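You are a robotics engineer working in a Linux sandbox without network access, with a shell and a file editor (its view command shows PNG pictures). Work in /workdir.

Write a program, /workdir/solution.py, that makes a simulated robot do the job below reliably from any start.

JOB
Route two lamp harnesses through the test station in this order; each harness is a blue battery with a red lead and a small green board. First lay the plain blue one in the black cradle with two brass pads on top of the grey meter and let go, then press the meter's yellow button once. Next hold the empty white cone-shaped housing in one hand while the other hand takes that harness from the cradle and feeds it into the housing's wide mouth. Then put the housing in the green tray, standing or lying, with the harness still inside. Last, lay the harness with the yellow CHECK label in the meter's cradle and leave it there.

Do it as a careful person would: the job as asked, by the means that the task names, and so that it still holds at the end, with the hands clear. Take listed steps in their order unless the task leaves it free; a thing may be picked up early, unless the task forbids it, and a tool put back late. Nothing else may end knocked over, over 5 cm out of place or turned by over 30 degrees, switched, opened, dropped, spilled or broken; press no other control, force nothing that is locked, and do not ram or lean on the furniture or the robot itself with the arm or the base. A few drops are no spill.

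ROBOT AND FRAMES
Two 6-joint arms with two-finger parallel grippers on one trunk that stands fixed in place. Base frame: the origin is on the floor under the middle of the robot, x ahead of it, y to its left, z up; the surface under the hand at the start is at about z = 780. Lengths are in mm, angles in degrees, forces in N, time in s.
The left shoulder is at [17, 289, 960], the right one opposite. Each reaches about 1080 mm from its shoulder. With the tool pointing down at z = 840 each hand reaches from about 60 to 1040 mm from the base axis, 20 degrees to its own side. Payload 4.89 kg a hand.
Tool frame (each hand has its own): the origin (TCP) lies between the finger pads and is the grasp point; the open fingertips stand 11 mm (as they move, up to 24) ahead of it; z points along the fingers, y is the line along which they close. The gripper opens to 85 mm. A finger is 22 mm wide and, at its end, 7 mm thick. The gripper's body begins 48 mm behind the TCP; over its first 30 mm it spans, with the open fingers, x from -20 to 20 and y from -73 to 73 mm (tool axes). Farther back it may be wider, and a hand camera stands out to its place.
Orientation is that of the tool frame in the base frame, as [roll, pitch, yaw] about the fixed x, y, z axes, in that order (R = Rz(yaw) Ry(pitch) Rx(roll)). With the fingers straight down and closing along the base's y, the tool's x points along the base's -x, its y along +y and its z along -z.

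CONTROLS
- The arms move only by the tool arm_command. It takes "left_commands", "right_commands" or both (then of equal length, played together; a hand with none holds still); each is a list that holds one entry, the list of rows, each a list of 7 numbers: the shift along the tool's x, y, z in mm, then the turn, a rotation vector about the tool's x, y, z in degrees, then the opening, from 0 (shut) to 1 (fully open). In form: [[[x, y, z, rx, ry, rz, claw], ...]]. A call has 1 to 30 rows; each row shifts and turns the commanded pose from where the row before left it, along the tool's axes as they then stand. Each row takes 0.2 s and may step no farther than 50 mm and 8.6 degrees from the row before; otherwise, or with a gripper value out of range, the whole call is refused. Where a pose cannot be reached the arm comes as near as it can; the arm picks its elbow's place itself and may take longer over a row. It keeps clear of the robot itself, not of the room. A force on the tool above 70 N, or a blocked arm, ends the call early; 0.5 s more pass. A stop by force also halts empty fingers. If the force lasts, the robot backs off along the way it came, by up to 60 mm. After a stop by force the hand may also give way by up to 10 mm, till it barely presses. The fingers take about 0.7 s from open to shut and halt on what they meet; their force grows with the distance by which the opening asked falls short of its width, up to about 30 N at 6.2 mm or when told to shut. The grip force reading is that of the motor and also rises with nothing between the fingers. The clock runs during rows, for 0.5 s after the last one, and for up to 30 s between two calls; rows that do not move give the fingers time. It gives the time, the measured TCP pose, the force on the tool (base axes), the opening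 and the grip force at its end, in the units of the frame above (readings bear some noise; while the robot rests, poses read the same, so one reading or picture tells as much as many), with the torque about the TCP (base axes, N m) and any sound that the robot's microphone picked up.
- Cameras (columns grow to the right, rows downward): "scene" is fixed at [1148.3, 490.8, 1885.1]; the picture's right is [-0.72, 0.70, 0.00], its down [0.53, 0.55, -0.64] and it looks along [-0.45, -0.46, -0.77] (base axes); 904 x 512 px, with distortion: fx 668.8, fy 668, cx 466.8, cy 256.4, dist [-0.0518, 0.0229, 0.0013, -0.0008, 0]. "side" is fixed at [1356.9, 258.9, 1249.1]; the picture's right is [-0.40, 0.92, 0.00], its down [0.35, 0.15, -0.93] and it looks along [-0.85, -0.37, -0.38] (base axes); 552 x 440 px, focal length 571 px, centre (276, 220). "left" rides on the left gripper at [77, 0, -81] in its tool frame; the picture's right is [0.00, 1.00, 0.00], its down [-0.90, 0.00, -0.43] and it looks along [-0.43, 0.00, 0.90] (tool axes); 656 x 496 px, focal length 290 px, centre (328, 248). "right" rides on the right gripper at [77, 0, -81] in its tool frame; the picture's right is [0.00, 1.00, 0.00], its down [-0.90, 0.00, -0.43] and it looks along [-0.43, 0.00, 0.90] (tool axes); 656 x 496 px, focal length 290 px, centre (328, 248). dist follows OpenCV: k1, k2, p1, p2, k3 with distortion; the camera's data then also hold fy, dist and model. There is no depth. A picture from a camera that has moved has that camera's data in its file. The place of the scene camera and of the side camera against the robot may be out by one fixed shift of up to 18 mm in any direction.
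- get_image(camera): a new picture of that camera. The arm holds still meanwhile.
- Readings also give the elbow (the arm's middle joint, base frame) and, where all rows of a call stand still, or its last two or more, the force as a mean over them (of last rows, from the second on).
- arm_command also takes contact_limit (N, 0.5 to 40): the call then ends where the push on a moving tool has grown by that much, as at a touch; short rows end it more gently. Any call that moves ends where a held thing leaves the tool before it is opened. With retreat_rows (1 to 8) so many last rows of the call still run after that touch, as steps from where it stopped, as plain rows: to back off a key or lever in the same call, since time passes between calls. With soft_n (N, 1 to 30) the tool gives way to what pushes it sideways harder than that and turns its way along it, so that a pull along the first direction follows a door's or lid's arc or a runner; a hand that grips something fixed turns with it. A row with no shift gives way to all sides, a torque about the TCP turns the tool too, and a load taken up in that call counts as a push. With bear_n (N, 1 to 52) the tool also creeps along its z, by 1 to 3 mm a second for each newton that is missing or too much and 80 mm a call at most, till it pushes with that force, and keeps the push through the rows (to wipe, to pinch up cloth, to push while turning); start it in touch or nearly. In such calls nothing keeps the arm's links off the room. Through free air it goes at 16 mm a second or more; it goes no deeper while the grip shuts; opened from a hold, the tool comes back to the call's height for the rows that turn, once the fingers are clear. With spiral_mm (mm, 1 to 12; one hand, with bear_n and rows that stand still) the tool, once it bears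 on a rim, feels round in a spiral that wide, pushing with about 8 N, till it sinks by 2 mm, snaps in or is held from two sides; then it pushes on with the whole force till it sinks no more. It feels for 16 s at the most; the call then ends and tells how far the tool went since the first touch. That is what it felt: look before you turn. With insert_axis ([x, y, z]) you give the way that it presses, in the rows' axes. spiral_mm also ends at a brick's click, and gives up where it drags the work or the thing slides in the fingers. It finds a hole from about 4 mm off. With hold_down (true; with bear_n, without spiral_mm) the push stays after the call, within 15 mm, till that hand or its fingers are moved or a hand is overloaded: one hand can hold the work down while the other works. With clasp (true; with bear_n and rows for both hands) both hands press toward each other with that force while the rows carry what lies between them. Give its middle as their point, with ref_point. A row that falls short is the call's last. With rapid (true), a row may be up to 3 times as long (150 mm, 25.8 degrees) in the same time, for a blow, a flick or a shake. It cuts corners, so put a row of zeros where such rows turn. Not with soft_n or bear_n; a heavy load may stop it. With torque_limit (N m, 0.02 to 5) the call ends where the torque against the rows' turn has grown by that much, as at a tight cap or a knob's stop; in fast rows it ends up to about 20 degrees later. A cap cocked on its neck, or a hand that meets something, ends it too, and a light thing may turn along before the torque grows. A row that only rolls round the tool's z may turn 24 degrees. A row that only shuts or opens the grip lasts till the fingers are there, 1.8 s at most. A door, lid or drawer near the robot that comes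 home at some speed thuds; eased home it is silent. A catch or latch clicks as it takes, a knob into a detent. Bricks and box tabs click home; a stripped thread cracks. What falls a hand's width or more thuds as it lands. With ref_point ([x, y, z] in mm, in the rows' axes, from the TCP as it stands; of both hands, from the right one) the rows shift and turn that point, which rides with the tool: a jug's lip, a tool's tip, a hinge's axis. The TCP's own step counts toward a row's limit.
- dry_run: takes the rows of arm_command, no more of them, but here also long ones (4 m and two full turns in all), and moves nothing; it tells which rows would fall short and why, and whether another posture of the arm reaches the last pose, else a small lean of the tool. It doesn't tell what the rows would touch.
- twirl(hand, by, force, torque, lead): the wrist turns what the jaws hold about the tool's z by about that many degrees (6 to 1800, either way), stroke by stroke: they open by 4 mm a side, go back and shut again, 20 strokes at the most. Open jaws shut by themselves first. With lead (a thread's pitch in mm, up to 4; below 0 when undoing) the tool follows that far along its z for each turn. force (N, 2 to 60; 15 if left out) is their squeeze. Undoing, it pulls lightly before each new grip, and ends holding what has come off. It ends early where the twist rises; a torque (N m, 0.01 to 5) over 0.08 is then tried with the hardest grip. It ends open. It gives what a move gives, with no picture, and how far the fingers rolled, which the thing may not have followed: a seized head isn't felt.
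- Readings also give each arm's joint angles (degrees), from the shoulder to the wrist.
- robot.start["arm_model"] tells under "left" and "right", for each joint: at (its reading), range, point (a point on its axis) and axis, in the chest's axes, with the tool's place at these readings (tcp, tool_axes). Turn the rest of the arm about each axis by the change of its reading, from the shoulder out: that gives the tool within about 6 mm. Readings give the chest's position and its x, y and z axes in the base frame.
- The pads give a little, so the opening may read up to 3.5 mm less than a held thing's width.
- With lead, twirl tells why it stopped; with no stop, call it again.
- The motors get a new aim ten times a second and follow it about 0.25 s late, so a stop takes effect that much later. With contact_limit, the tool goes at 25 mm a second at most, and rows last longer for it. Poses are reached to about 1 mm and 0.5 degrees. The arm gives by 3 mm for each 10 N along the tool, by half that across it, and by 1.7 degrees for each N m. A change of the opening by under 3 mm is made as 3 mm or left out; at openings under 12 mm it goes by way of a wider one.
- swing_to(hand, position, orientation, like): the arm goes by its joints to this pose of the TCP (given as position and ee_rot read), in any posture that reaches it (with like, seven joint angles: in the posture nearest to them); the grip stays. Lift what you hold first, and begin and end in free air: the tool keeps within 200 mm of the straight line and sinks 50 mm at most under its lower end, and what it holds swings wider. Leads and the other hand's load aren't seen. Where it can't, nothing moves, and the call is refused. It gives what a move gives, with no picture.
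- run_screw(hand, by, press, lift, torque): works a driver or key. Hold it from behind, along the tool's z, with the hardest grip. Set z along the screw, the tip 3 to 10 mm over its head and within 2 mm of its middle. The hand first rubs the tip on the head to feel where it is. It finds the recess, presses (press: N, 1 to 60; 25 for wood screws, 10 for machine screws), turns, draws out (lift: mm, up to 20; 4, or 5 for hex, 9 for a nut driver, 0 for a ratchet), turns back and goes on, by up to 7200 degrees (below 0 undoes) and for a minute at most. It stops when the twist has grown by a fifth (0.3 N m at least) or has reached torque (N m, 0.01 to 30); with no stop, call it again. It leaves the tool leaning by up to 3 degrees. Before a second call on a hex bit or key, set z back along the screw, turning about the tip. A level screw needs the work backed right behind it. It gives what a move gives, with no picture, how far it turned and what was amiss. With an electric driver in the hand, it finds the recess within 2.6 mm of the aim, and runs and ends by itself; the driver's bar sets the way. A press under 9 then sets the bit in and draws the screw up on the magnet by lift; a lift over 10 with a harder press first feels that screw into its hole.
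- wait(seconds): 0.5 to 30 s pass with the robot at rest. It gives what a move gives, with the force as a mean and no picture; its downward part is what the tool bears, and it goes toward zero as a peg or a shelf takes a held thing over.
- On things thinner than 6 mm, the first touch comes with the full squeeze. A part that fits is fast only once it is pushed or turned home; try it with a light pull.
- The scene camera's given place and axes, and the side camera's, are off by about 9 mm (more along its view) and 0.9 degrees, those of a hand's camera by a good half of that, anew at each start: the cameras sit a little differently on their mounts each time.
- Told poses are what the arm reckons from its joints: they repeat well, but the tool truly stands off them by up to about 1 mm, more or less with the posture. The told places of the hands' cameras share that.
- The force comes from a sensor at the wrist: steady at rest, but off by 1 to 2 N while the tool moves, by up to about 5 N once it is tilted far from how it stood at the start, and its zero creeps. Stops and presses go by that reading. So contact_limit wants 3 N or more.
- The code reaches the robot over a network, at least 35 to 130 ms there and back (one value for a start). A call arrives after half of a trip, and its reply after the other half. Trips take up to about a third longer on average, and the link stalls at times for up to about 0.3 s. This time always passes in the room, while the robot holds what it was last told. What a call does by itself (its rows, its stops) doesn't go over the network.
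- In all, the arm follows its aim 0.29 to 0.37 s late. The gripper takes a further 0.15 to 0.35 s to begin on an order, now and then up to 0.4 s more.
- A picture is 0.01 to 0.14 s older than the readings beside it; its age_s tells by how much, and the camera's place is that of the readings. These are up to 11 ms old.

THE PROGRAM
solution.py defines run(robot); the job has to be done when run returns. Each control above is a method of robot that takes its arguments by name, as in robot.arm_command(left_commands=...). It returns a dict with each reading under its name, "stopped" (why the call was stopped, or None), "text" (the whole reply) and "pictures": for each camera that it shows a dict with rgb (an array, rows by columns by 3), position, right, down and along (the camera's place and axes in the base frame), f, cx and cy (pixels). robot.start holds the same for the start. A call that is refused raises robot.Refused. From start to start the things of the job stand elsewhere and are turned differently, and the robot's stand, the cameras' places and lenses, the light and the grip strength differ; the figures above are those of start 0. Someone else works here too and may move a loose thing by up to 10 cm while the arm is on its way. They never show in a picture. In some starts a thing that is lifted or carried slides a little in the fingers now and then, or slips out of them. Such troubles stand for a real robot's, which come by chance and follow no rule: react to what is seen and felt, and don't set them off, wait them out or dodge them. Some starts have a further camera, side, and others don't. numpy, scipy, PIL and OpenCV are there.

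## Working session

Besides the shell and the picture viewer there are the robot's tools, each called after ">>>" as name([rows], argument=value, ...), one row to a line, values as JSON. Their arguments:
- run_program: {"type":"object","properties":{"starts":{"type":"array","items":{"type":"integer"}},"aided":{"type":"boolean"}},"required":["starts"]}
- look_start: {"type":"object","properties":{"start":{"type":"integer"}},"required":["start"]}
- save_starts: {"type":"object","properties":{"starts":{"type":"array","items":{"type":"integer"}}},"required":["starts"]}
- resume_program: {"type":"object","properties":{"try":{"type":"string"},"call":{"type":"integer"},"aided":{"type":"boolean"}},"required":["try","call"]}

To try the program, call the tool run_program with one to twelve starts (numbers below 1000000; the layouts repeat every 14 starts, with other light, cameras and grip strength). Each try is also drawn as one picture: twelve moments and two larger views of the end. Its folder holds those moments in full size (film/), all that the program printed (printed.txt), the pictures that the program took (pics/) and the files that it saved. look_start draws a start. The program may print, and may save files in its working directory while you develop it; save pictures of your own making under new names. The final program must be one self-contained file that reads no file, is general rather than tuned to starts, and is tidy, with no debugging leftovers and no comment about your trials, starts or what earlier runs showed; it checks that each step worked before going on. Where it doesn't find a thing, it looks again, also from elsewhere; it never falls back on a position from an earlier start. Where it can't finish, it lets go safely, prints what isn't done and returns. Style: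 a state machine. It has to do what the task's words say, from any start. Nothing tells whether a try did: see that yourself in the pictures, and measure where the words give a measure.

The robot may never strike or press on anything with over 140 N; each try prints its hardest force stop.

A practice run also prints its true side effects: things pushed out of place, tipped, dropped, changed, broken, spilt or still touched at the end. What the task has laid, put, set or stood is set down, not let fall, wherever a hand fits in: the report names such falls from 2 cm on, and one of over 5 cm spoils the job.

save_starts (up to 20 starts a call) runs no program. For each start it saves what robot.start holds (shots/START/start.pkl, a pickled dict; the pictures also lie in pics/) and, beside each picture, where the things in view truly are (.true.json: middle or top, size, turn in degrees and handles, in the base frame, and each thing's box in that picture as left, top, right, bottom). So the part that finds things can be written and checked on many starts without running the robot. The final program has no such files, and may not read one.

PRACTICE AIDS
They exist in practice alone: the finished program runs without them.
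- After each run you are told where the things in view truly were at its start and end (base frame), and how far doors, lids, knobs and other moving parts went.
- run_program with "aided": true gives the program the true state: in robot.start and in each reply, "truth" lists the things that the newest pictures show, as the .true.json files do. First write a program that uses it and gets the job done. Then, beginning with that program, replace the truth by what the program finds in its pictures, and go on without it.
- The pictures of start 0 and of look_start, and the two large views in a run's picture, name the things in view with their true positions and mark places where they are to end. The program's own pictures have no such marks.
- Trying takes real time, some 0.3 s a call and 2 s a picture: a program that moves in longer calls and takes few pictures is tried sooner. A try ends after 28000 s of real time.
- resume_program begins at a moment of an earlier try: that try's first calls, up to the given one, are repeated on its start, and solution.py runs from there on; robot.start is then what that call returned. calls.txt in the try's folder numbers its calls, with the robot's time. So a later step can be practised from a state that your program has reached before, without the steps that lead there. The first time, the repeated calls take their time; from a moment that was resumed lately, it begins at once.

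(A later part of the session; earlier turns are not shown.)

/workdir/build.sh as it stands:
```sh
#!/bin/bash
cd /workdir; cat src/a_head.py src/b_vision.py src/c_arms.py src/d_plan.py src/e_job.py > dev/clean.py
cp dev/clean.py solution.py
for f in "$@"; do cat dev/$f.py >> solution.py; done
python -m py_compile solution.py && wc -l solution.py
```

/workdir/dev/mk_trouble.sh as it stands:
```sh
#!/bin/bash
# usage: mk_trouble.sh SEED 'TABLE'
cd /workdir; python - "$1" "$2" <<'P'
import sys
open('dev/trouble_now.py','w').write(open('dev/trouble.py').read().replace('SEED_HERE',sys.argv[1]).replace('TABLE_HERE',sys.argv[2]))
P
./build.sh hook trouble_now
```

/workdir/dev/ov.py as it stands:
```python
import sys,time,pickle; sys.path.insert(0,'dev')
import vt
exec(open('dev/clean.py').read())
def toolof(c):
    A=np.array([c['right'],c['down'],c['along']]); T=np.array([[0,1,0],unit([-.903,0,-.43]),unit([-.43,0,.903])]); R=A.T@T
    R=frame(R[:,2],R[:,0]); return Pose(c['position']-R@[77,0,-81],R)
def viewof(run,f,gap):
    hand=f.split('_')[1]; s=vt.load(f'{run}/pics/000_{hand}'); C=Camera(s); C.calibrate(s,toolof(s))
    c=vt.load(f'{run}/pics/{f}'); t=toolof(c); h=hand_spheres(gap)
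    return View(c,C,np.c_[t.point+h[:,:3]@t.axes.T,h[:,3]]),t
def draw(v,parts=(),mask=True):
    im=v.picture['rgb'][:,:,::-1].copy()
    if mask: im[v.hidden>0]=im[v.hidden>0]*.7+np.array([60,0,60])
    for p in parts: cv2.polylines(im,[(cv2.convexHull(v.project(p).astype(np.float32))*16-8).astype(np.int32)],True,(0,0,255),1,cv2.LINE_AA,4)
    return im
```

```bash
cd /workdir; dev/mk_trouble.sh 7 "{1:[('drop','LAY_PLAIN','plain',.85)],4:[('drop','FEED','plain',.8)],5:[('drop','STOW','housing',.3)],6:[('drop','LAY_SUSPECT','suspect',.5)],7:[('drop','STOW','housing',.9)],8:[('shift','PICK_PLAIN','plain'),('shift','TAKE_HOUSING','housing'),('shift','STOW','tray'),('shift','PICK_SUSPECT','suspect')],12:[('drop','LAY_SUSPECT','suspect',.9)],13:[('shift','PICK_PLAIN','plain'),('shift','TAKE_HOUSING','housing'),('shift','STOW','tray'),('shift','PICK_SUSPECT','suspect')]}"
```

```text
1678 solution.py
```

>>> run_program(starts=[421,438,439,440,441,442,432,433])

```text
start 421: the program ran to its end; ended at 831 s after 543 calls; force stops 0; side effects: none; picture: runs/018_start421/film.png
truly, at the start (base frame, mm): battery middle [738.0, 100.0, 789.0], turned -90.0 degrees; meter cradle top [1005.0, -20.0, 836.0], turned -90.0 degrees; yellow test button middle [932.0, -65.0, 835.0], slid to -0.0 (shut 0.0, open 4.0); empty housing middle [685.0, 31.0, 816.0], turned -144.0 degrees; green pass tray top [446.0, -196.0, 784.0], turned -13.0 degrees; suspect battery middle [738.0, 220.0, 789.0], turned -90.0 degrees; green pass tray middle [446.0, -196.0, 805.0], turned -13.0 degrees; driver board middle [718.0, 191.0, 782.0], turned to -0.0 degrees (shut 0.0, open 170.0); driver board middle [720.0, 77.0, 782.0], turned to -0.0 degrees (shut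 0.0, open 170.0)
truly, at the end (base frame, mm): battery middle [1007.0, -3.0, 845.0], turned 163.0 degrees; meter cradle top [1005.0, -20.0, 836.0], turned -90.0 degrees; yellow test button middle [932.0, -65.0, 835.0], slid to -0.0 (shut 0.0, open 4.0); empty housing middle [503.0, 240.0, 816.0], turned -175.0 degrees; green pass tray top [446.0, -196.0, 784.0], turned -13.0 degrees; suspect battery middle [738.0, 220.0, 789.0], turned -90.0 degrees; battery lead middle [988.0, -49.0, 845.0], turned to 10.5 degrees (shut 0.0, open 110.0); driver board middle [988.0, -23.0, 843.0], turned to -74.1 degrees (shut 0.0, open 170.0); battery lead middle [996.0, -37.0, 844.0], turned to -41.2 degrees (shut 0.0, open 110.0); battery lead middle [693.0, 212.0, 787.0], turned to 0.0 degrees (shut 0.0, open 110.0); battery lead middle [691.0, 202.0, 786.0], turned to -0.0 degrees (shut 0.0, open 110.0); battery lead middle [701.0, 216.0, 789.0], turned to 0.0 degrees (shut 0.0, open 110.0); battery lead middle [698.0, 196.0, 785.0], turned to 0.0 degrees (shut 0.0, open 110.0); driver board middle [718.0, 191.0, 782.0], turned to -0.0 degrees (shut 0.0, open 170.0); tester mains switch middle [923.0, 210.0, 812.0], turned to -24.0 degrees (shut -24.0, open 24.0)
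truly, parts that move: yellow test button slides from 0 (shut) to 4 (open) mm: -0 at the start, -0 to -0 on the way, -0 at the end; driver board turns from 0 (shut) to 170 (open) degrees: -0 at the start, -0 to -0 on the way, -0 at the end; driver board turns from 0 (shut) to 170 (open) degrees: -0 at the start, -0 to -0 on the way, -0 at the end; tester mains switch turns from -24 (shut) to 24 (open) degrees: -24 at the start, -24 to -24 on the way, -24 at the end; battery lead turns from 0 (shut) to 110 (open) degrees: -0 at the start, -0 to 4.6 on the way, -0 at the end; driver board turns from 0 (shut) to 170 (open) degrees: -0 at the start, -0 to -0 on the way, -0 at the end; battery lead turns from 0 (shut) to 110 (open) degrees: -0 at the start, -0 to -0 on the way, -0 at the end; battery lead turns from 0 (shut) to 110 (open) degrees: -0 at the start, -0 to -0 on the way, -0 at the end
trouble 1 [('drop', 'LAY_PLAIN', 'plain', 0.85)]
LAY_PLAIN: the plain slipped from the right hand
PICK_PLAIN: the plain is nowhere to be seen
PICK_PLAIN: the plain is out of reach
PICK_PLAIN: the plain is nowhere to be seen
PICK_PLAIN: the plain is not where the hand goes
PICK_PLAIN: the plain is out of reach
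PICK_PLAIN: the plain is nowhere to be seen
PICK_PLAIN: the plain is nowhere to be seen
PICK_PLAIN: the plain is nowhere to be seen
PICK_PLAIN: the plain is out of reach
PICK_PLAIN: the plain is out of reach
PICK_PLAIN: the fingers missed the plain
PICK_PLAIN: the plain is nowhere to be seen
Not done: testing the plain harness, feeding it into the housing, putting the housing in the tray, laying the CHECK harness in the cradle

start 438: the program ran to its end; ended at 314 s after 150 calls; force stops 0; side effects: none; picture: runs/018_start438/film.png
truly, at the start (base frame, mm): battery middle [738.0, 150.0, 789.0], turned -90.0 degrees; meter cradle top [1005.0, 30.0, 836.0], turned -90.0 degrees; yellow test button middle [932.0, -15.0, 835.0], slid to -0.0 (shut 0.0, open 4.0); empty housing middle [761.0, -229.0, 816.0], turned -5.0 degrees; green pass tray top [447.0, -159.0, 784.0], turned -179.0 degrees; suspect battery middle [738.0, 270.0, 789.0], turned -90.0 degrees; driver board middle [720.0, 127.0, 782.0], turned to -0.0 degrees (shut 0.0, open 170.0); driver board middle [718.0, 241.0, 782.0], turned to -0.0 degrees (shut 0.0, open 170.0); green pass tray middle [447.0, -159.0, 805.0], turned -179.0 degrees; tester mains switch middle [923.0, 260.0, 812.0], turned to -24.0 degrees (shut -24.0, open 24.0)
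truly, at the end (base frame, mm): battery middle [443.0, -153.0, 798.0], turned -99.0 degrees; meter cradle top [1005.0, 30.0, 836.0], turned -90.0 degrees; yellow test button middle [932.0, -15.0, 835.0], slid to -0.0 (shut 0.0, open 4.0); empty housing middle [449.0, -156.0, 806.0], turned -98.0 degrees; green pass tray top [447.0, -159.0, 784.0], turned -179.0 degrees; suspect battery middle [1005.0, 29.0, 845.0], turned -40.0 degrees; battery lead middle [984.0, -1.0, 844.0], turned to -1.0 degrees (shut 0.0, open 110.0); battery lead middle [982.0, -10.0, 843.0], turned to -1.3 degrees (shut 0.0, open 110.0); driver board middle [1014.0, -4.0, 838.0], turned to -0.9 degrees (shut 0.0, open 170.0); battery lead middle [997.0, -17.0, 841.0], turned to 1.1 degrees (shut 0.0, open 110.0); battery lead middle [988.0, -17.0, 842.0], turned to 0.7 degrees (shut 0.0, open 110.0); tester mains switch middle [923.0, 260.0, 812.0], turned to -24.0 degrees (shut -24.0, open 24.0)
truly, parts that move: yellow test button slides from 0 (shut) to 4 (open) mm: -0 at the start, -0 to 4 on the way, -0 at the end; driver board turns from 0 (shut) to 170 (open) degrees: -0 at the start, -0 to -0 on the way, -0 at the end; driver board turns from 0 (shut) to 170 (open) degrees: -0 at the start, -0 to -0 on the way, -0 at the end; tester mains switch turns from -24 (shut) to 24 (open) degrees: -24 at the start, -24 to -24 on the way, -24 at the end; battery lead turns from 0 (shut) to 110 (open) degrees: 0.2 at the start, 0.2 to 0.2 on the way, 0.2 at the end; battery lead turns from 0 (shut) to 110 (open) degrees: -0 at the start, -0 to -0 on the way, -0 at the end; driver board turns from 0 (shut) to 170 (open) degrees: -0 at the start, -0.9 to 0.4 on the way, -0.9 at the end; battery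 lead turns from 0 (shut) to 110 (open) degrees: -0 at the start, -0.3 to -0 on the way, -0.3 at the end
trouble 4 [('drop', 'FEED', 'plain', 0.8)]
FEED: the plain slipped from the right hand
The job is done.

start 439: the program ran to its end; ended at 254 s after 115 calls; force stops 0; side effects: none; picture: runs/018_start439/film.png
truly, at the start (base frame, mm): battery middle [638.0, 150.0, 789.0], turned -90.0 degrees; meter cradle top [905.0, 30.0, 836.0], turned -90.0 degrees; yellow test button middle [832.0, -15.0, 835.0], slid to -0.0 (shut 0.0, open 4.0); empty housing middle [717.0, 65.0, 816.0], turned 163.0 degrees; green pass tray top [445.0, -184.0, 784.0], turned 44.0 degrees; suspect battery middle [638.0, 270.0, 789.0], turned -90.0 degrees; red air valve lever middle [905.0, 520.0, 885.0], turned to 0.0 degrees (shut 0.0, open 90.0); tester mains switch middle [823.0, 260.0, 812.0], turned to -24.0 degrees (shut -24.0, open 24.0); driver board middle [618.0, 241.0, 782.0], turned to -0.0 degrees (shut 0.0, open 170.0); press ram middle [776.0, 754.0, 1079.0], slid to 0.0 (shut 0.0, open 105.0); green pass tray middle [445.0, -184.0, 805.0], turned 44.0 degrees; battery lead middle [601.0, 146.0, 789.0], turned to -0.0 degrees (shut 0.0, open 110.0); driver board middle [620.0, 127.0, 782.0], turned to -0.0 degrees (shut 0.0, open 170.0); thin nylon block middle [705.0, 772.0, 840.0], turned -78.0 degrees; air hose middle [833.0, 784.0, 913.0]
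truly, at the end (base frame, mm): battery middle [454.0, -182.0, 798.0], turned 130.0 degrees; meter cradle top [905.0, 30.0, 836.0], turned -90.0 degrees; yellow test button middle [832.0, -15.0, 835.0], slid to -0.0 (shut 0.0, open 4.0); empty housing middle [450.0, -184.0, 806.0], turned -32.0 degrees; green pass tray top [445.0, -184.0, 784.0], turned 44.0 degrees; suspect battery middle [896.0, 29.0, 845.0], turned -15.0 degrees; battery lead middle [890.0, -8.0, 844.0], turned to 0.0 degrees (shut 0.0, open 110.0); battery lead middle [892.0, -16.0, 843.0], turned to -0.0 degrees (shut 0.0, open 110.0); driver board middle [919.0, 3.0, 837.0], turned to -0.0 degrees (shut 0.0, open 170.0); battery lead middle [909.0, -16.0, 840.0], turned to -0.2 degrees (shut 0.0, open 110.0); battery lead middle [901.0, -20.0, 841.0], turned to 0.0 degrees (shut 0.0, open 110.0); tester mains switch middle [823.0, 260.0, 812.0], turned to -24.0 degrees (shut -24.0, open 24.0); hand brush middle [1300.0, 200.0, 1059.0], turned -82.0 degrees
truly, parts that move: yellow test button slides from 0 (shut) to 4 (open) mm: -0 at the start, -0 to 4 on the way, -0 at the end; red air valve lever turns from 0 (shut) to 90 (open) degrees: 0 at the start, 0 to 0 on the way, 0 at the end; tester mains switch turns from -24 (shut) to 24 (open) degrees: -24 at the start, -24 to -24 on the way, -24 at the end; driver board turns from 0 (shut) to 170 (open) degrees: -0 at the start, -0 to -0 on the way, -0 at the end; press ram slides from 0 (shut) to 105 (open) mm: 0 at the start, 0 to 0 on the way, 0 at the end; battery lead turns from 0 (shut) to 110 (open) degrees: -0 at the start, -0.1 to -0 on the way, 0 at the end; driver board turns from 0 (shut) to 170 (open) degrees: -0 at the start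, -0 to -0 on the way, -0 at the end; battery lead turns from 0 (shut) to 110 (open) degrees: -0 at the start, -0 to -0 on the way, -0 at the end
trouble 5 [('drop', 'STOW', 'housing', 0.3)]
STOW: the housing slipped from the right hand
The job is done.

start 440: the program ran to its end; ended at 328 s after 146 calls; force stops 0; side effects: none; picture: runs/018_start440/film.png
truly, at the start (base frame, mm): battery middle [688.0, 150.0, 789.0], turned -90.0 degrees; meter cradle top [955.0, 30.0, 836.0], turned -90.0 degrees; yellow test button middle [882.0, -15.0, 835.0], slid to -0.0 (shut 0.0, open 4.0); empty housing middle [868.0, 182.0, 816.0], turned 123.0 degrees; green pass tray top [743.0, -207.0, 784.0], turned -85.0 degrees; suspect battery middle [688.0, 270.0, 789.0], turned -90.0 degrees; driver board middle [668.0, 241.0, 782.0], turned to -0.0 degrees (shut 0.0, open 170.0); green pass tray middle [743.0, -207.0, 805.0], turned -85.0 degrees; tester mains switch middle [873.0, 260.0, 812.0], turned to -24.0 degrees (shut -24.0, open 24.0); driver board middle [670.0, 127.0, 782.0], turned to -0.0 degrees (shut 0.0, open 170.0); red air valve lever middle [955.0, 520.0, 885.0], turned to 0.0 degrees (shut 0.0, open 90.0)
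truly, at the end (base frame, mm): battery middle [743.0, -197.0, 798.0], turned 2.0 degrees; meter cradle top [955.0, 30.0, 836.0], turned -90.0 degrees; yellow test button middle [882.0, -15.0, 835.0], slid to -0.0 (shut 0.0, open 4.0); empty housing middle [742.0, -208.0, 806.0], turned 175.0 degrees; green pass tray top [743.0, -207.0, 784.0], turned -85.0 degrees; suspect battery middle [955.0, 31.0, 845.0], turned -41.0 degrees; battery lead middle [935.0, 0.0, 843.0], turned to 18.2 degrees (shut 0.0, open 110.0); driver board middle [966.0, 4.0, 837.0], turned to 3.9 degrees (shut 0.0, open 170.0); battery lead middle [936.0, -9.0, 842.0], turned to -11.5 degrees (shut 0.0, open 110.0); battery lead middle [953.0, -12.0, 841.0], turned to 1.8 degrees (shut 0.0, open 110.0); battery lead middle [944.0, -14.0, 841.0], turned to -6.7 degrees (shut 0.0, open 110.0); tester mains switch middle [873.0, 260.0, 812.0], turned to -23.9 degrees (shut -24.0, open 24.0); driver board middle [759.0, -179.0, 804.0], turned to -17.1 degrees (shut 0.0, open 170.0); green pass tray middle [743.0, -207.0, 805.0], turned -85.0 degrees
truly, parts that move: yellow test button slides from 0 (shut) to 4 (open) mm: -0 at the start, -0 to 4 on the way, -0 at the end; driver board turns from 0 (shut) to 170 (open) degrees: -0 at the start, -0 to -0 on the way, -0 at the end; tester mains switch turns from -24 (shut) to 24 (open) degrees: -24 at the start, -24 to -23.9 on the way, -23.9 at the end; driver board turns from 0 (shut) to 170 (open) degrees: -0 at the start, -0 to -0 on the way, -0 at the end; red air valve lever turns from 0 (shut) to 90 (open) degrees: 0 at the start, 0 to 0 on the way, 0 at the end; battery lead turns from 0 (shut) to 110 (open) degrees: -0 at the start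, -0 to 0.1 on the way, 0.1 at the end; battery lead turns from 0 (shut) to 110 (open) degrees: 0.2 at the start, 0.2 to 0.2 on the way, 0.2 at the end; battery lead turns from 0 (shut) to 110 (open) degrees: -0 at the start, -0 to -0 on the way, -0 at the end
trouble 6 [('drop', 'LAY_SUSPECT', 'suspect', 0.5)]
LAY_SUSPECT: the suspect slipped from the right hand
RECOVER: the right arm fell short
The job is done.

start 441: the program ran to its end; ended at 290 s after 137 calls; force stops 0; side effects: none; picture: runs/018_start441/film.png
truly, at the start (base frame, mm): battery middle [638.0, 100.0, 789.0], turned -90.0 degrees; meter cradle top [905.0, -20.0, 836.0], turned -90.0 degrees; yellow test button middle [832.0, -65.0, 835.0], slid to -0.0 (shut 0.0, open 4.0); empty housing middle [661.0, -186.0, 816.0], turned -140.0 degrees; green pass tray top [416.0, -8.0, 784.0], turned 161.0 degrees; suspect battery middle [638.0, 220.0, 789.0], turned -90.0 degrees; driver board middle [618.0, 191.0, 782.0], turned to -0.0 degrees (shut 0.0, open 170.0); driver board middle [620.0, 77.0, 782.0], turned to -0.0 degrees (shut 0.0, open 170.0); tester mains switch middle [823.0, 210.0, 812.0], turned to -24.0 degrees (shut -24.0, open 24.0); green pass tray middle [416.0, -8.0, 805.0], turned 161.0 degrees
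truly, at the end (base frame, mm): battery middle [407.0, -11.0, 798.0], turned 82.0 degrees; meter cradle top [905.0, -20.0, 836.0], turned -90.0 degrees; yellow test button middle [832.0, -65.0, 835.0], slid to -0.0 (shut 0.0, open 4.0); empty housing middle [413.0, -11.0, 806.0], turned 81.0 degrees; green pass tray top [416.0, -8.0, 784.0], turned 161.0 degrees; suspect battery middle [896.0, -19.0, 845.0], turned -15.0 degrees; battery lead middle [890.0, -56.0, 844.0], turned to -0.0 degrees (shut 0.0, open 110.0); battery lead middle [893.0, -65.0, 843.0], turned to -0.0 degrees (shut 0.0, open 110.0); driver board middle [919.0, -46.0, 837.0], turned to -0.3 degrees (shut 0.0, open 170.0); battery lead middle [909.0, -64.0, 840.0], turned to -0.1 degrees (shut 0.0, open 110.0); battery lead middle [901.0, -69.0, 841.0], turned to 0.1 degrees (shut 0.0, open 110.0); tester mains switch middle [823.0, 210.0, 812.0], turned to -24.0 degrees (shut -24.0, open 24.0); hand brush middle [1300.0, 149.0, 1059.0], turned -82.0 degrees
truly, parts that move: yellow test button slides from 0 (shut) to 4 (open) mm: -0 at the start, -0 to 4 on the way, -0 at the end; driver board turns from 0 (shut) to 170 (open) degrees: -0 at the start, -0.1 to -0 on the way, -0.1 at the end; driver board turns from 0 (shut) to 170 (open) degrees: -0 at the start, -0.3 to -0 on the way, -0.3 at the end; tester mains switch turns from -24 (shut) to 24 (open) degrees: -24 at the start, -24 to -24 on the way, -24 at the end; battery lead turns from 0 (shut) to 110 (open) degrees: -0 at the start, -0 to -0 on the way, -0 at the end; battery lead turns from 0 (shut) to 110 (open) degrees: -0 at the start, -0 to 0.6 on the way, 0.6 at the end; battery lead turns from 0 (shut) to 110 (open) degrees: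 0.2 at the start, 0.2 to 0.2 on the way, 0.2 at the end; battery lead turns from 0 (shut) to 110 (open) degrees: -0 at the start, -0.2 to -0 on the way, -0.2 at the end
trouble 7 [('drop', 'STOW', 'housing', 0.9)]
STOW: the housing slipped from the left hand
The job is done.

start 442: the program ran to its end; ended at 273 s after 132 calls; force stops 0; side effects: none; picture: runs/018_start442/film.png
truly, at the start (base frame, mm): battery middle [738.0, 100.0, 789.0], turned -90.0 degrees; meter cradle top [1005.0, -20.0, 836.0], turned -90.0 degrees; yellow test button middle [932.0, -65.0, 835.0], slid to -0.0 (shut 0.0, open 4.0); empty housing middle [969.0, -158.0, 816.0], turned 72.0 degrees; green pass tray top [504.0, -63.0, 784.0], turned 25.0 degrees; suspect battery middle [738.0, 220.0, 789.0], turned -90.0 degrees; driver board middle [718.0, 191.0, 782.0], turned to -0.0 degrees (shut 0.0, open 170.0); driver board middle [720.0, 77.0, 782.0], turned to -0.0 degrees (shut 0.0, open 170.0); tester mains switch middle [923.0, 210.0, 812.0], turned to -24.0 degrees (shut -24.0, open 24.0); green pass tray middle [504.0, -63.0, 805.0], turned 25.0 degrees
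truly, at the end (base frame, mm): battery middle [499.0, -63.0, 798.0], turned 120.0 degrees; meter cradle top [1005.0, -20.0, 836.0], turned -90.0 degrees; yellow test button middle [932.0, -65.0, 835.0], slid to -0.0 (shut 0.0, open 4.0); empty housing middle [503.0, -59.0, 806.0], turned -17.0 degrees; green pass tray top [504.0, -63.0, 784.0], turned 25.0 degrees; suspect battery middle [1004.0, -20.0, 845.0], turned -45.0 degrees; battery lead middle [981.0, -49.0, 844.0], turned to 1.1 degrees (shut 0.0, open 110.0); battery lead middle [978.0, -57.0, 843.0], turned to 0.3 degrees (shut 0.0, open 110.0); driver board middle [1011.0, -53.0, 837.0], turned to -0.0 degrees (shut 0.0, open 170.0); battery lead middle [993.0, -65.0, 840.0], turned to -0.7 degrees (shut 0.0, open 110.0); battery lead middle [984.0, -65.0, 841.0], turned to -0.0 degrees (shut 0.0, open 110.0); tester mains switch middle [923.0, 210.0, 812.0], turned to -24.0 degrees (shut -24.0, open 24.0)
truly, parts that move: yellow test button slides from 0 (shut) to 4 (open) mm: -0 at the start, -0 to 3.8 on the way, -0 at the end; driver board turns from 0 (shut) to 170 (open) degrees: -0 at the start, -0 to -0 on the way, -0 at the end; driver board turns from 0 (shut) to 170 (open) degrees: -0 at the start, -0 to -0 on the way, -0 at the end; tester mains switch turns from -24 (shut) to 24 (open) degrees: -24 at the start, -24 to -24 on the way, -24 at the end; battery lead turns from 0 (shut) to 110 (open) degrees: 0.2 at the start, 0.2 to 0.2 on the way, 0.2 at the end; battery lead turns from 0 (shut) to 110 (open) degrees: -0 at the start, -0 to -0 on the way, -0 at the end; battery lead turns from 0 (shut) to 110 (open) degrees: -0 at the start, -0 to -0 on the way, -0 at the end; battery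 lead turns from 0 (shut) to 110 (open) degrees: 0 at the start, 0 to 0 on the way, 0 at the end
trouble 8 [('shift', 'PICK_PLAIN', 'plain'), ('shift', 'TAKE_HOUSING', 'housing'), ('shift', 'STOW', 'tray'), ('shift', 'PICK_SUSPECT', 'suspect')]
The job is done.

start 432: the program ran to its end; ended at 242 s after 115 calls; force stops 0; side effects: none; picture: runs/018_start432/film.png
truly, at the start (base frame, mm): battery middle [738.0, 100.0, 789.0], turned -90.0 degrees; meter cradle top [1005.0, -20.0, 836.0], turned -90.0 degrees; yellow test button middle [932.0, -65.0, 835.0], slid to -0.0 (shut 0.0, open 4.0); empty housing middle [773.0, -18.0, 816.0], turned -6.0 degrees; green pass tray top [475.0, -101.0, 784.0], turned 81.0 degrees; suspect battery middle [738.0, 220.0, 789.0], turned -90.0 degrees; green pass tray middle [475.0, -101.0, 805.0], turned 81.0 degrees; driver board middle [718.0, 191.0, 782.0], turned to -0.0 degrees (shut 0.0, open 170.0); driver board middle [720.0, 77.0, 782.0], turned to -0.0 degrees (shut 0.0, open 170.0)
truly, at the end (base frame, mm): battery middle [473.0, -108.0, 798.0], turned 167.0 degrees; meter cradle top [1005.0, -20.0, 836.0], turned -90.0 degrees; yellow test button middle [932.0, -65.0, 835.0], slid to -0.0 (shut 0.0, open 4.0); empty housing middle [473.0, -102.0, 806.0], turned -21.0 degrees; green pass tray top [475.0, -101.0, 784.0], turned 81.0 degrees; suspect battery middle [1005.0, -19.0, 845.0], turned -40.0 degrees; battery lead middle [984.0, -50.0, 844.0], turned to -1.9 degrees (shut 0.0, open 110.0); driver board middle [1009.0, -42.0, 837.0], turned to 0.8 degrees (shut 0.0, open 170.0); battery lead middle [982.0, -58.0, 843.0], turned to -3.4 degrees (shut 0.0, open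 110.0); battery lead middle [997.0, -60.0, 840.0], turned to 0.5 degrees (shut 0.0, open 110.0); battery lead middle [989.0, -64.0, 841.0], turned to 20.4 degrees (shut 0.0, open 110.0); tester mains switch middle [923.0, 210.0, 812.0], turned to -24.0 degrees (shut -24.0, open 24.0); hand brush middle [1400.0, 150.0, 1059.0], turned -82.0 degrees
truly, parts that move: yellow test button slides from 0 (shut) to 4 (open) mm: -0 at the start, -0 to 4 on the way, -0 at the end; driver board turns from 0 (shut) to 170 (open) degrees: -0 at the start, -0 to -0 on the way, -0 at the end; driver board turns from 0 (shut) to 170 (open) degrees: -0 at the start, -0 to -0 on the way, -0 at the end; tester mains switch turns from -24 (shut) to 24 (open) degrees: -24 at the start, -24 to -24 on the way, -24 at the end; battery lead turns from 0 (shut) to 110 (open) degrees: -0 at the start, -0 to -0 on the way, -0 at the end; battery lead turns from 0 (shut) to 110 (open) degrees: 0.2 at the start, 0.2 to 0.2 on the way, 0.2 at the end; battery lead turns from 0 (shut) to 110 (open) degrees: -0 at the start, -0 to -0 on the way, -0 at the end; battery lead turns from 0 (shut) to 110 (open) degrees: -0 at the start, -0 to -0 on the way, -0 at the end
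trouble 12 [('drop', 'LAY_SUSPECT', 'suspect', 0.9)]
LAY_SUSPECT: the suspect slipped from the right hand
The job is done.

start 433: the program ran to its end; ended at 237 s after 117 calls; force stops 0; side effects: none; picture: runs/018_start433/film.png
truly, at the start (base frame, mm): battery middle [738.0, 100.0, 789.0], turned -90.0 degrees; meter cradle top [1005.0, -20.0, 836.0], turned -90.0 degrees; yellow test button middle [932.0, -65.0, 835.0], slid to -0.0 (shut 0.0, open 4.0); empty housing middle [536.0, 42.0, 816.0], turned -13.0 degrees; green pass tray top [645.0, -117.0, 784.0], turned -88.0 degrees; suspect battery middle [738.0, 220.0, 789.0], turned -90.0 degrees; green pass tray middle [645.0, -117.0, 805.0], turned -88.0 degrees; driver board middle [718.0, 191.0, 782.0], turned to -0.0 degrees (shut 0.0, open 170.0); driver board middle [720.0, 77.0, 782.0], turned to -0.0 degrees (shut 0.0, open 170.0)
truly, at the end (base frame, mm): battery middle [642.0, -121.0, 798.0], turned -179.0 degrees; meter cradle top [1005.0, -20.0, 836.0], turned -90.0 degrees; yellow test button middle [932.0, -65.0, 835.0], slid to -0.0 (shut 0.0, open 4.0); empty housing middle [641.0, -116.0, 806.0], turned -6.0 degrees; green pass tray top [645.0, -117.0, 784.0], turned -88.0 degrees; suspect battery middle [1004.0, -19.0, 845.0], turned -45.0 degrees; battery lead middle [981.0, -48.0, 844.0], turned to 0.2 degrees (shut 0.0, open 110.0); battery lead middle [979.0, -57.0, 843.0], turned to 0.1 degrees (shut 0.0, open 110.0); driver board middle [1011.0, -53.0, 837.0], turned to -0.0 degrees (shut 0.0, open 170.0); battery lead middle [993.0, -64.0, 840.0], turned to -0.2 degrees (shut 0.0, open 110.0); battery lead middle [984.0, -64.0, 841.0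], turned to -0.1 degrees (shut 0.0, open 110.0); tester mains switch middle [923.0, 210.0, 812.0], turned to -24.0 degrees (shut -24.0, open 24.0); green pass tray middle [645.0, -117.0, 805.0], turned -88.0 degrees; press ram middle [876.0, 704.0, 1079.0], slid to 0.0 (shut 0.0, open 105.0); battery lead middle [639.0, -158.0, 799.0], turned to 4.5 degrees (shut 0.0, open 110.0); driver board middle [625.0, -140.0, 804.0], turned to -10.3 degrees (shut 0.0, open 170.0)
truly, parts that move: yellow test button slides from 0 (shut) to 4 (open) mm: -0 at the start, -0 to 4 on the way, -0 at the end; driver board turns from 0 (shut) to 170 (open) degrees: -0 at the start, -0 to -0 on the way, -0 at the end; driver board turns from 0 (shut) to 170 (open) degrees: -0 at the start, -0 to -0 on the way, -0 at the end; tester mains switch turns from -24 (shut) to 24 (open) degrees: -24 at the start, -24 to -24 on the way, -24 at the end; battery lead turns from 0 (shut) to 110 (open) degrees: -0 at the start, -0 to -0 on the way, -0 at the end; battery lead turns from 0 (shut) to 110 (open) degrees: 0.2 at the start, 0.2 to 0.2 on the way, 0.2 at the end; red air valve lever turns from 0 (shut) to 90 (open) degrees: 0 at the start, 0 to 0 on the way, 0 at the end; battery lead turns from 0 (shut) to 110 (open) degrees: 0 at the start, 0 to 0 on the way, -0 at the end
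trouble 13 [('shift', 'PICK_PLAIN', 'plain'), ('shift', 'TAKE_HOUSING', 'housing'), ('shift', 'STOW', 'tray'), ('shift', 'PICK_SUSPECT', 'suspect')]
The job is done.
```

```bash
cd /workdir; grep -n -A60 '\*\* drop' runs/018_start421/log.txt | cut -c1-220 | head -120
```

```text
35:** drop ('drop', 'LAY_PLAIN', 'plain', 0.85) [975.6  20.5 916. ]
36-!! Setback('the plain slipped from the right hand')
37-RECOVER
38-  grip right 12.0 12.0 0.1
39-PICK_PLAIN
40-  at right [894.5 -60.4 990.4] az45 q [ 10.  48.  56. 129.  74. 149.]
41- look 36 right
42-    plain 0.80 --
43- look 37 scene
44-  at right [ 624.8  -54.1 1012. ] az75 q [ 17.  20.  89. 117.  77. 123.]
45- look 39 right
46-    plain 0.15 --
47-  at right [ 465.9 -224.5 1012.7] az75 q [  0. -10. 121. 115.  75. 106.]
48- look 41 right
49-    plain 0.43 --
50-  at right [ 480.1  144.4 1011.4] az90 q [ 38.  23.  85. 118.  78. 129.]
51- look 44 right
52-    plain 0.70 --
53-  at right [ 759.9 -210.6 1012.2] az45 q [  3.  26.  81. 118.  80. 138.]
54- look 46 right
55-    plain 0.28 --
56-  at right [742.9 102.6 989.7] az60 q [ 24.  40.  68. 133.  73. 148.]
57- look 48 right
58-    plain 0.67 --
59-  at right [868.9 -82.  988.6] az45 q [  9.  43.  64. 133.  73. 148.]
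60- look 50 right
61-    plain 0.79 --
62-!! Setback('the plain is nowhere to be seen')
63-RECOVER
64-PICK_PLAIN
65-  at right [894.4 -60.1 990.5] az45 q [ 10.  48.  56. 129.  73. 149.]
66- look 52 right
67-    plain 0.80 --
68- look 53 scene
69-  at right [ 625.9  -54.2 1012.2] az75 q [ 17.  20.  89. 117.  77. 122.]
70- look 56 right
71-    plain 0.15 --
72-  at right [ 464.4 -223.5 1011.3] az75 q [  0. -10. 122. 115.  76. 106.]
73- look 58 right
74-    plain 0.42 --
75-  at right [ 480.6  143.  1011.4] az90 q [ 38.  23.  85. 117.  78. 129.]
76- look 60 right
77-    plain 0.74 [ 333.8 -127.6  789. ] az-179 el-0 s1 w51
78-  at right [ 316.7 -127.5  876.4] az-179 q [ 25.   2. 128. 116.  84.  23.]
79- look 62 right
80-    tray 0.62 --; plain 0.50 --; suspect 0.00 --
81-  at right [ 383.8 -156.6 1012.7] az150 q [ 14.  -7. 114.  96.  79.  43.]
82- look 64 right
83-    plain 0.52 [ 328.9 -363.6  789. ] az90 el0 s-1 w31
84-  at right [ 328.9 -360.8  876. ] az90 q [-50. -15. 147.  95.  63.  31.]
85- look 66 right
86-    tray 0.80 --; plain 0.00 --; suspect 0.00 --
87-  at right [ 344.4 -418.5 1012.5] az105 q [-37. -29. 129.  87.  81.  37.]
88- look 68 right
89-    plain 0.47 [ 280.2 -512.8  789. ] az-180 el-0 s-1 w31
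90-  at right [ 277.7 -512.6  875.4] az-180 q [-33.   2. 132.  94. 113. -25.]
91- look 70 right
92-    tray 0.00 --; plain 0.55 [ 305.2 -693.9  789. ] az-78 el-0 s1 w31; suspect 0.00 --
93-  at right [ 386.7 -613.6  989.5] az-135 q [-33.  -6. 122. 109. 119. -76.]
94- look 72 right
95-    plain 0.00 --
```

```bash
cd /workdir; cat dev/pic.py; cat dev/crop2.py; python dev/pic.py 2 1.0 018_start421 36 50 60 64
```

```text
import sys,glob,os,cv2
sys.path.insert(0,'dev'); import vt
def picof(run,look):
    pics=[p for p in sorted(glob.glob(run+'/pics/*.png')) if not os.path.basename(p).startswith('000')]
    looks=[int(l.split()[1]) for l in open(run+'/log.txt') if l.startswith(' look')]
    return pics[looks.index(look)]
if __name__=='__main__':
    cols=int(sys.argv[1]); sc=float(sys.argv[2]); ims=[]
    for a in sys.argv[3:]:
        if not a.isdigit(): run='runs/'+a; continue
        p=picof(run,int(a)); print(a,p); ims.append(cv2.resize(cv2.imread(p),None,fx=sc,fy=sc,interpolation=cv2.INTER_AREA))
    cv2.imwrite('v/a.png',vt.tile(ims,cols))
# crops round a world point: run look x y z ...
import sys; sys.path.insert(0,'dev'); import vt,pic,cv2,numpy as np
ims=[]
for a in sys.argv[1:]:
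    run,look,x,y,z=a.split(','); f=pic.picof('runs/'+run,int(look)); c=vt.load(f); P=np.array([x,y,z],float)
    u,v=vt.proj(c,P); r=int(70*c['f']/((P-c['position'])@c['along'])); im=cv2.copyMakeBorder(c['rgb'][:,:,::-1],300,300,300,300,0)
    ims.append(cv2.resize(im[int(v)+300-r:int(v)+300+r,int(u)+300-r:int(u)+300+r],(440,440),interpolation=cv2.INTER_CUBIC))
cv2.imwrite('v/a.png',vt.tile(ims,3))
36 runs/018_start421/pics/048_right.png
50 runs/018_start421/pics/065_right.png
60 runs/018_start421/pics/076_right.png
64 runs/018_start421/pics/081_right.png
```

View /workdir/v/a.png

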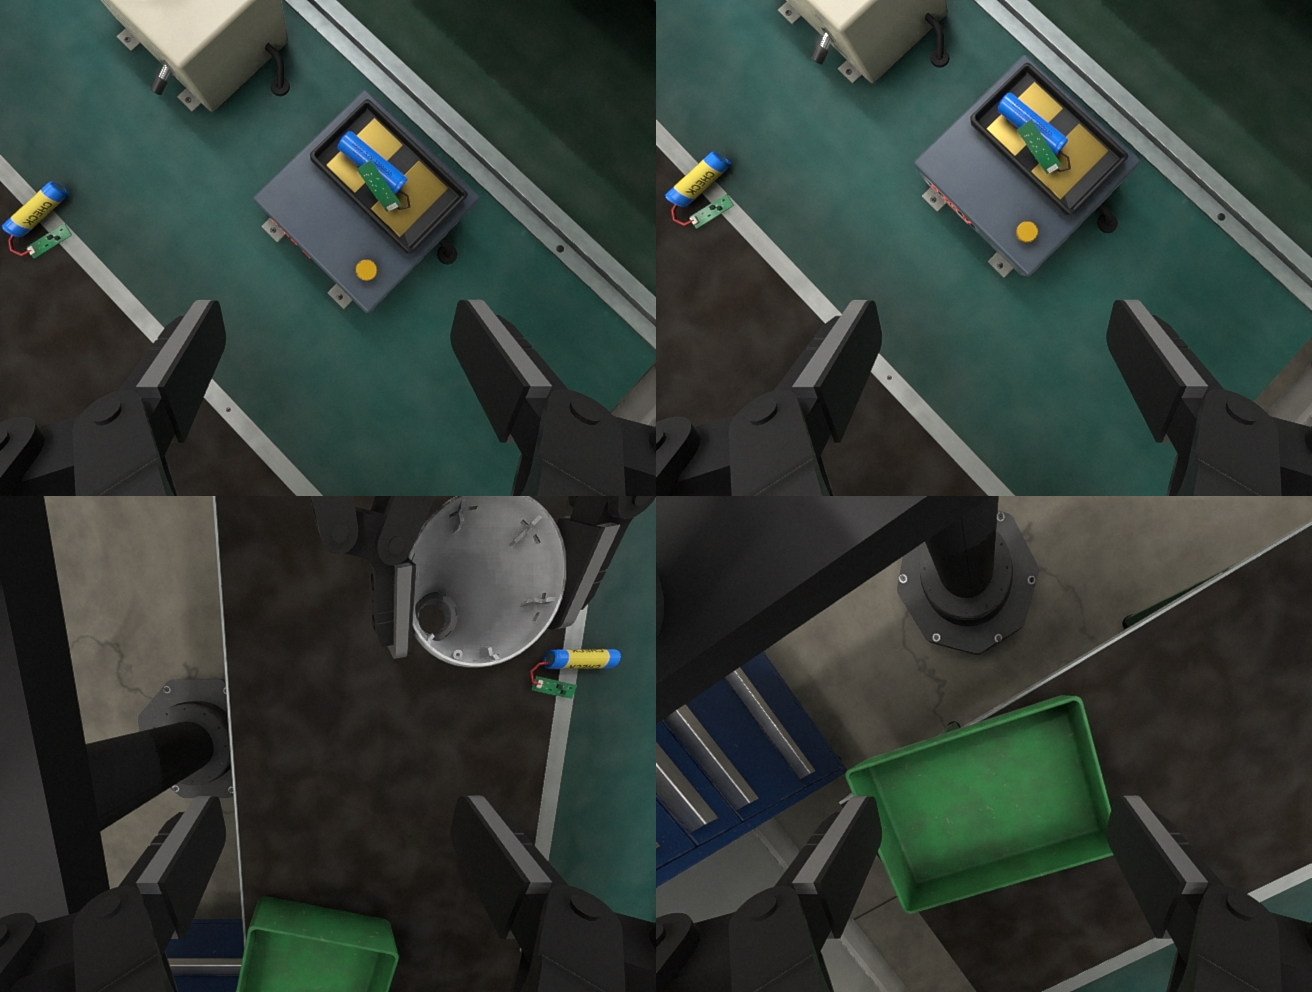

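```bash
cd /workdir; cat dev/vt.py | head -60; cat dev/tf.py; cat dev/ed.py
```

```text
import numpy as np, cv2, json
np.set_printoptions(precision=1, suppress=True, linewidth=160)
def load(f):
    f=f[:-4] if f.endswith('.png') else f
    c=json.load(open(f+'.json')); c={k:(np.array(v,float) if isinstance(v,list) else v) for k,v in c.items()}
    c['rgb']=cv2.imread(f+'.png')[:,:,::-1].copy(); return c
def proj(c,P):
    d=np.asarray(P,float)-c['position']; z=d@c['along']; x=d@c['right']/z; y=d@c['down']/z
    if 'dist' in c:
        k1,k2,p1,p2,k3=c['dist']; r=x*x+y*y; g=1+k1*r+k2*r*r+k3*r**3
        x,y=x*g+2*p1*x*y+p2*(r+2*x*x),y*g+p1*(r+2*y*y)+2*p2*x*y
    return np.stack([c['cx']+c['f']*x,c['cy']+c.get('fy',c['f'])*y],-1)
def ray(c,u,v):
    return c['along']+c['right']*(u-c['cx'])/c['f']+c['down']*(v-c['cy'])/c['f']
def hit(c,u,v,z):
    d=ray(c,u,v); return c['position']+d*(z-c['position'][2])/d[2]
def rect(c,o,a,b,ha,hb,s,grid=10):
    o,a,b=map(lambda v:np.array(v,float),(o,a,b))
    A,B=np.meshgrid(np.arange(-ha*s,ha*s+1)/s,np.arange(-hb*s,hb*s+1)/s)
    uv=proj(c,o+A[...,None]*a+B[...,None]*b).astype(np.float32)-0.5
    im=cv2.remap(np.ascontiguousarray(c['rgb'][:,:,::-1]),uv[...,0],uv[...,1],cv2.INTER_CUBIC)
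    if grid:
        for i in range(-(ha//grid)*grid,ha+1,grid):
            for j in range(-(hb//grid)*grid,hb+1,grid):
                cv2.circle(im,(int((i+ha)*s),int((j+hb)*s)),2 if i==0 and j==0 else 1,(0,0,255),-1)
    return im
def tile(ims,cols):
    h=max(i.shape[0] for i in ims); w=max(i.shape[1] for i in ims); rows=(len(ims)+cols-1)//cols
    S=np.zeros((rows*h,cols*w,3),np.uint8)
    for k,i in enumerate(ims):
        r,c=divmod(k,cols); S[r*h:r*h+i.shape[0],c*w:c*w+i.shape[1]]=i
    return S
import glob
def truth(n):
    T={}
    for f in sorted(glob.glob(f'shots/{n}/pics/*.true.json')):
        for t in json.load(open(f))['things']:
            T.setdefault(t['name'],t)
    g=lambda k:np.array(T[k].get('centre',T[k].get('top')),float)
    return dict(plain=g('battery'),check=g('suspect battery'),housing=g('empty housing'),tray=g('green pass tray'),cradle=g('meter cradle'),button=g('yellow test button'),tray_yaw=T['green pass tray']['yaw'])
# all finders on the saved starts
exec(open('dev/ov.py').read())
S={}; Q=[]; _r=ranked
def ranked(f,l): Q.append(f); return _r(f,l)
t0=time.time()
for n in range(int(sys.argv[1]),int(sys.argv[2])):
    s=pickle.load(open(f'shots/{n}/start.pkl','rb')); T=vt.truth(n); T['meter']=T['cradle']; T['tester']=T['cradle']+[-5,270,0]; T['suspect']=T['check']
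    arms={h:Arm(s,h) for h in('left','right')}; sp=np.vstack([a.present() for a in arms.values()])
    for cam in('scene','left','right'):
        pic=s['pictures'][cam]; C=Camera(pic)
        if cam!='scene' and not C.calibrate(pic,arms[cam].pose): print('CALFAIL',n,cam)
        v=View(pic,C,sp); b=Bench(meter=Meter.at(*T['cradle'][:2],0)) if cam!='scene' else Bench()
        for k,f in FINDERS.items():
            th=f(v,b,None); d=S.setdefault((k,cam=='scene'),dict(e=[],t=[],f=[],miss=0))
            err=lambda th:np.linalg.norm((th.centre-T[k])[:2]); lim=70 if cam=='scene' else 20
            t=[q for x,q in Q[-1] if err(x)<lim]; f=[q for x,q in Q[-1] if err(x)>=lim]
            if t: d['t'].append(max(t))
            if f: d['f'].append(max(f))
            if th is None: d['miss']+=1
            else:
                d['e'].append(err(th))
                if cam=='scene': b[k]=th
                if err(th)>lim or (k in('plain','suspect') and (th.axis[0]<.9 or th.side<0)): print('BAD',n,cam,k,round(err(th)),max(q for x,q in Q[-1]))
p=lambda a,q,r=2:np.round(np.percentile(a,q),r).tolist() if len(a) else None
for k in sorted(S):
    d=S[k]; print(k,'miss',d['miss'],'of',d['miss']+len(d['e']),'err',p(d['e'],[50,90,100],1),'true',p(d['t'],[0,10,50]),'false',p(d['f'],[50,90,100]))
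print(time.time()-t0)
def edit(p, *pairs):
    s=open(p).read()
    for a,b in pairs:
        if isinstance(a,tuple):
            i=s.index(a[0]); j=s.index(a[1],i) if a[1] else len(s); s=s[:i]+b+s[j:]
        else:
            assert s.count(a)==1,(p,a,s.count(a)); s=s.replace(a,b)
    open(p,'w').write(s)
```

```bash
cd /workdir; grep -n "cal \| look\|plain [01]" runs/018_start421/log.txt | cut -c1-160 | sed -n '1,14p;60,200p' | grep -B1 "plain .*az\|cal" | head -70
```

```text
4: look 2 left
5:  cal True [-1.3 -7.3 -0.   0.3 -0.1 -0.2]
6: look 3 left
7:    meter 0.00 --; tester 0.71 [1001.4  250.1] 91; tray 0.59 --; housing 0.74 [682.4  32.3 816. ] az0 el90; plain 0.67 [737.2 102.2 789. ] az3 el0 s1 w30; sus
8: look 4 right
9:  cal True [-3.9  3.  11.2 -0.   0.1  0.1]
--
22: look 12 left
23:    tray 0.97 --; housing 0.78 [682.4  29.3 816. ] az0 el90; plain 0.62 [735.9  96.8 789. ] az1 el0 s1 w29; suspect 0.62 --
--
142: look 105 right
143:    plain 0.48 [ 409.2 -386.6  789. ] az-104 el-0 s-1 w54
--
155: look 115 right
156:    plain 0.47 [ 410.1 -385.9  789. ] az-103 el-0 s-1 w55
--
168: look 124 right
169:    plain 0.46 [ 409.2 -386.4  789. ] az-103 el-0 s-1 w55
--
181: look 135 right
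182:    plain 0.52 [ 409.1 -386.5  789. ] az-103 el-0 s-1 w54
--
194: look 145 right
195:    plain 0.52 [ 410.  -384.5  789. ] az-103 el-0 s-1 w54
--
207: look 155 right
208:    plain 0.51 [ 408.5 -386.4  789. ] az-103 el-0 s-1 w54
--
223: look 164 right
224:    plain 0.48 [ 411.1 -384.7  789. ] az-103 el-0 s-1 w55
--
242: look 178 right
243:    plain 0.80 [997.7  -2.5 845. ] az-85 el-0 s-1 w31
--
258: look 191 right
259:    plain 0.72 [ 333.5 -128.4  789. ] az-179 el-0 s1 w51
--
264: look 195 right
265:    plain 0.52 [ 285.8 -527.6  789. ] az179 el-0 s-1 w31
267: look 197 right
268:    tray 0.00 --; plain 0.58 [ 300.8 -697.3  789. ] az-90 el-0 s1 w31; suspect 0.00 --
--
277: look 205 right
278:    plain 0.46 [ 408.4 -386.3  789. ] az-103 el-0 s-1 w54
--
293: look 215 right
294:    plain 0.48 [ 408.5 -386.   789. ] az-104 el-0 s-1 w54
--
306: look 226 right
307:    plain 0.51 [ 408.5 -386.8  789. ] az-103 el-0 s-1 w55
```

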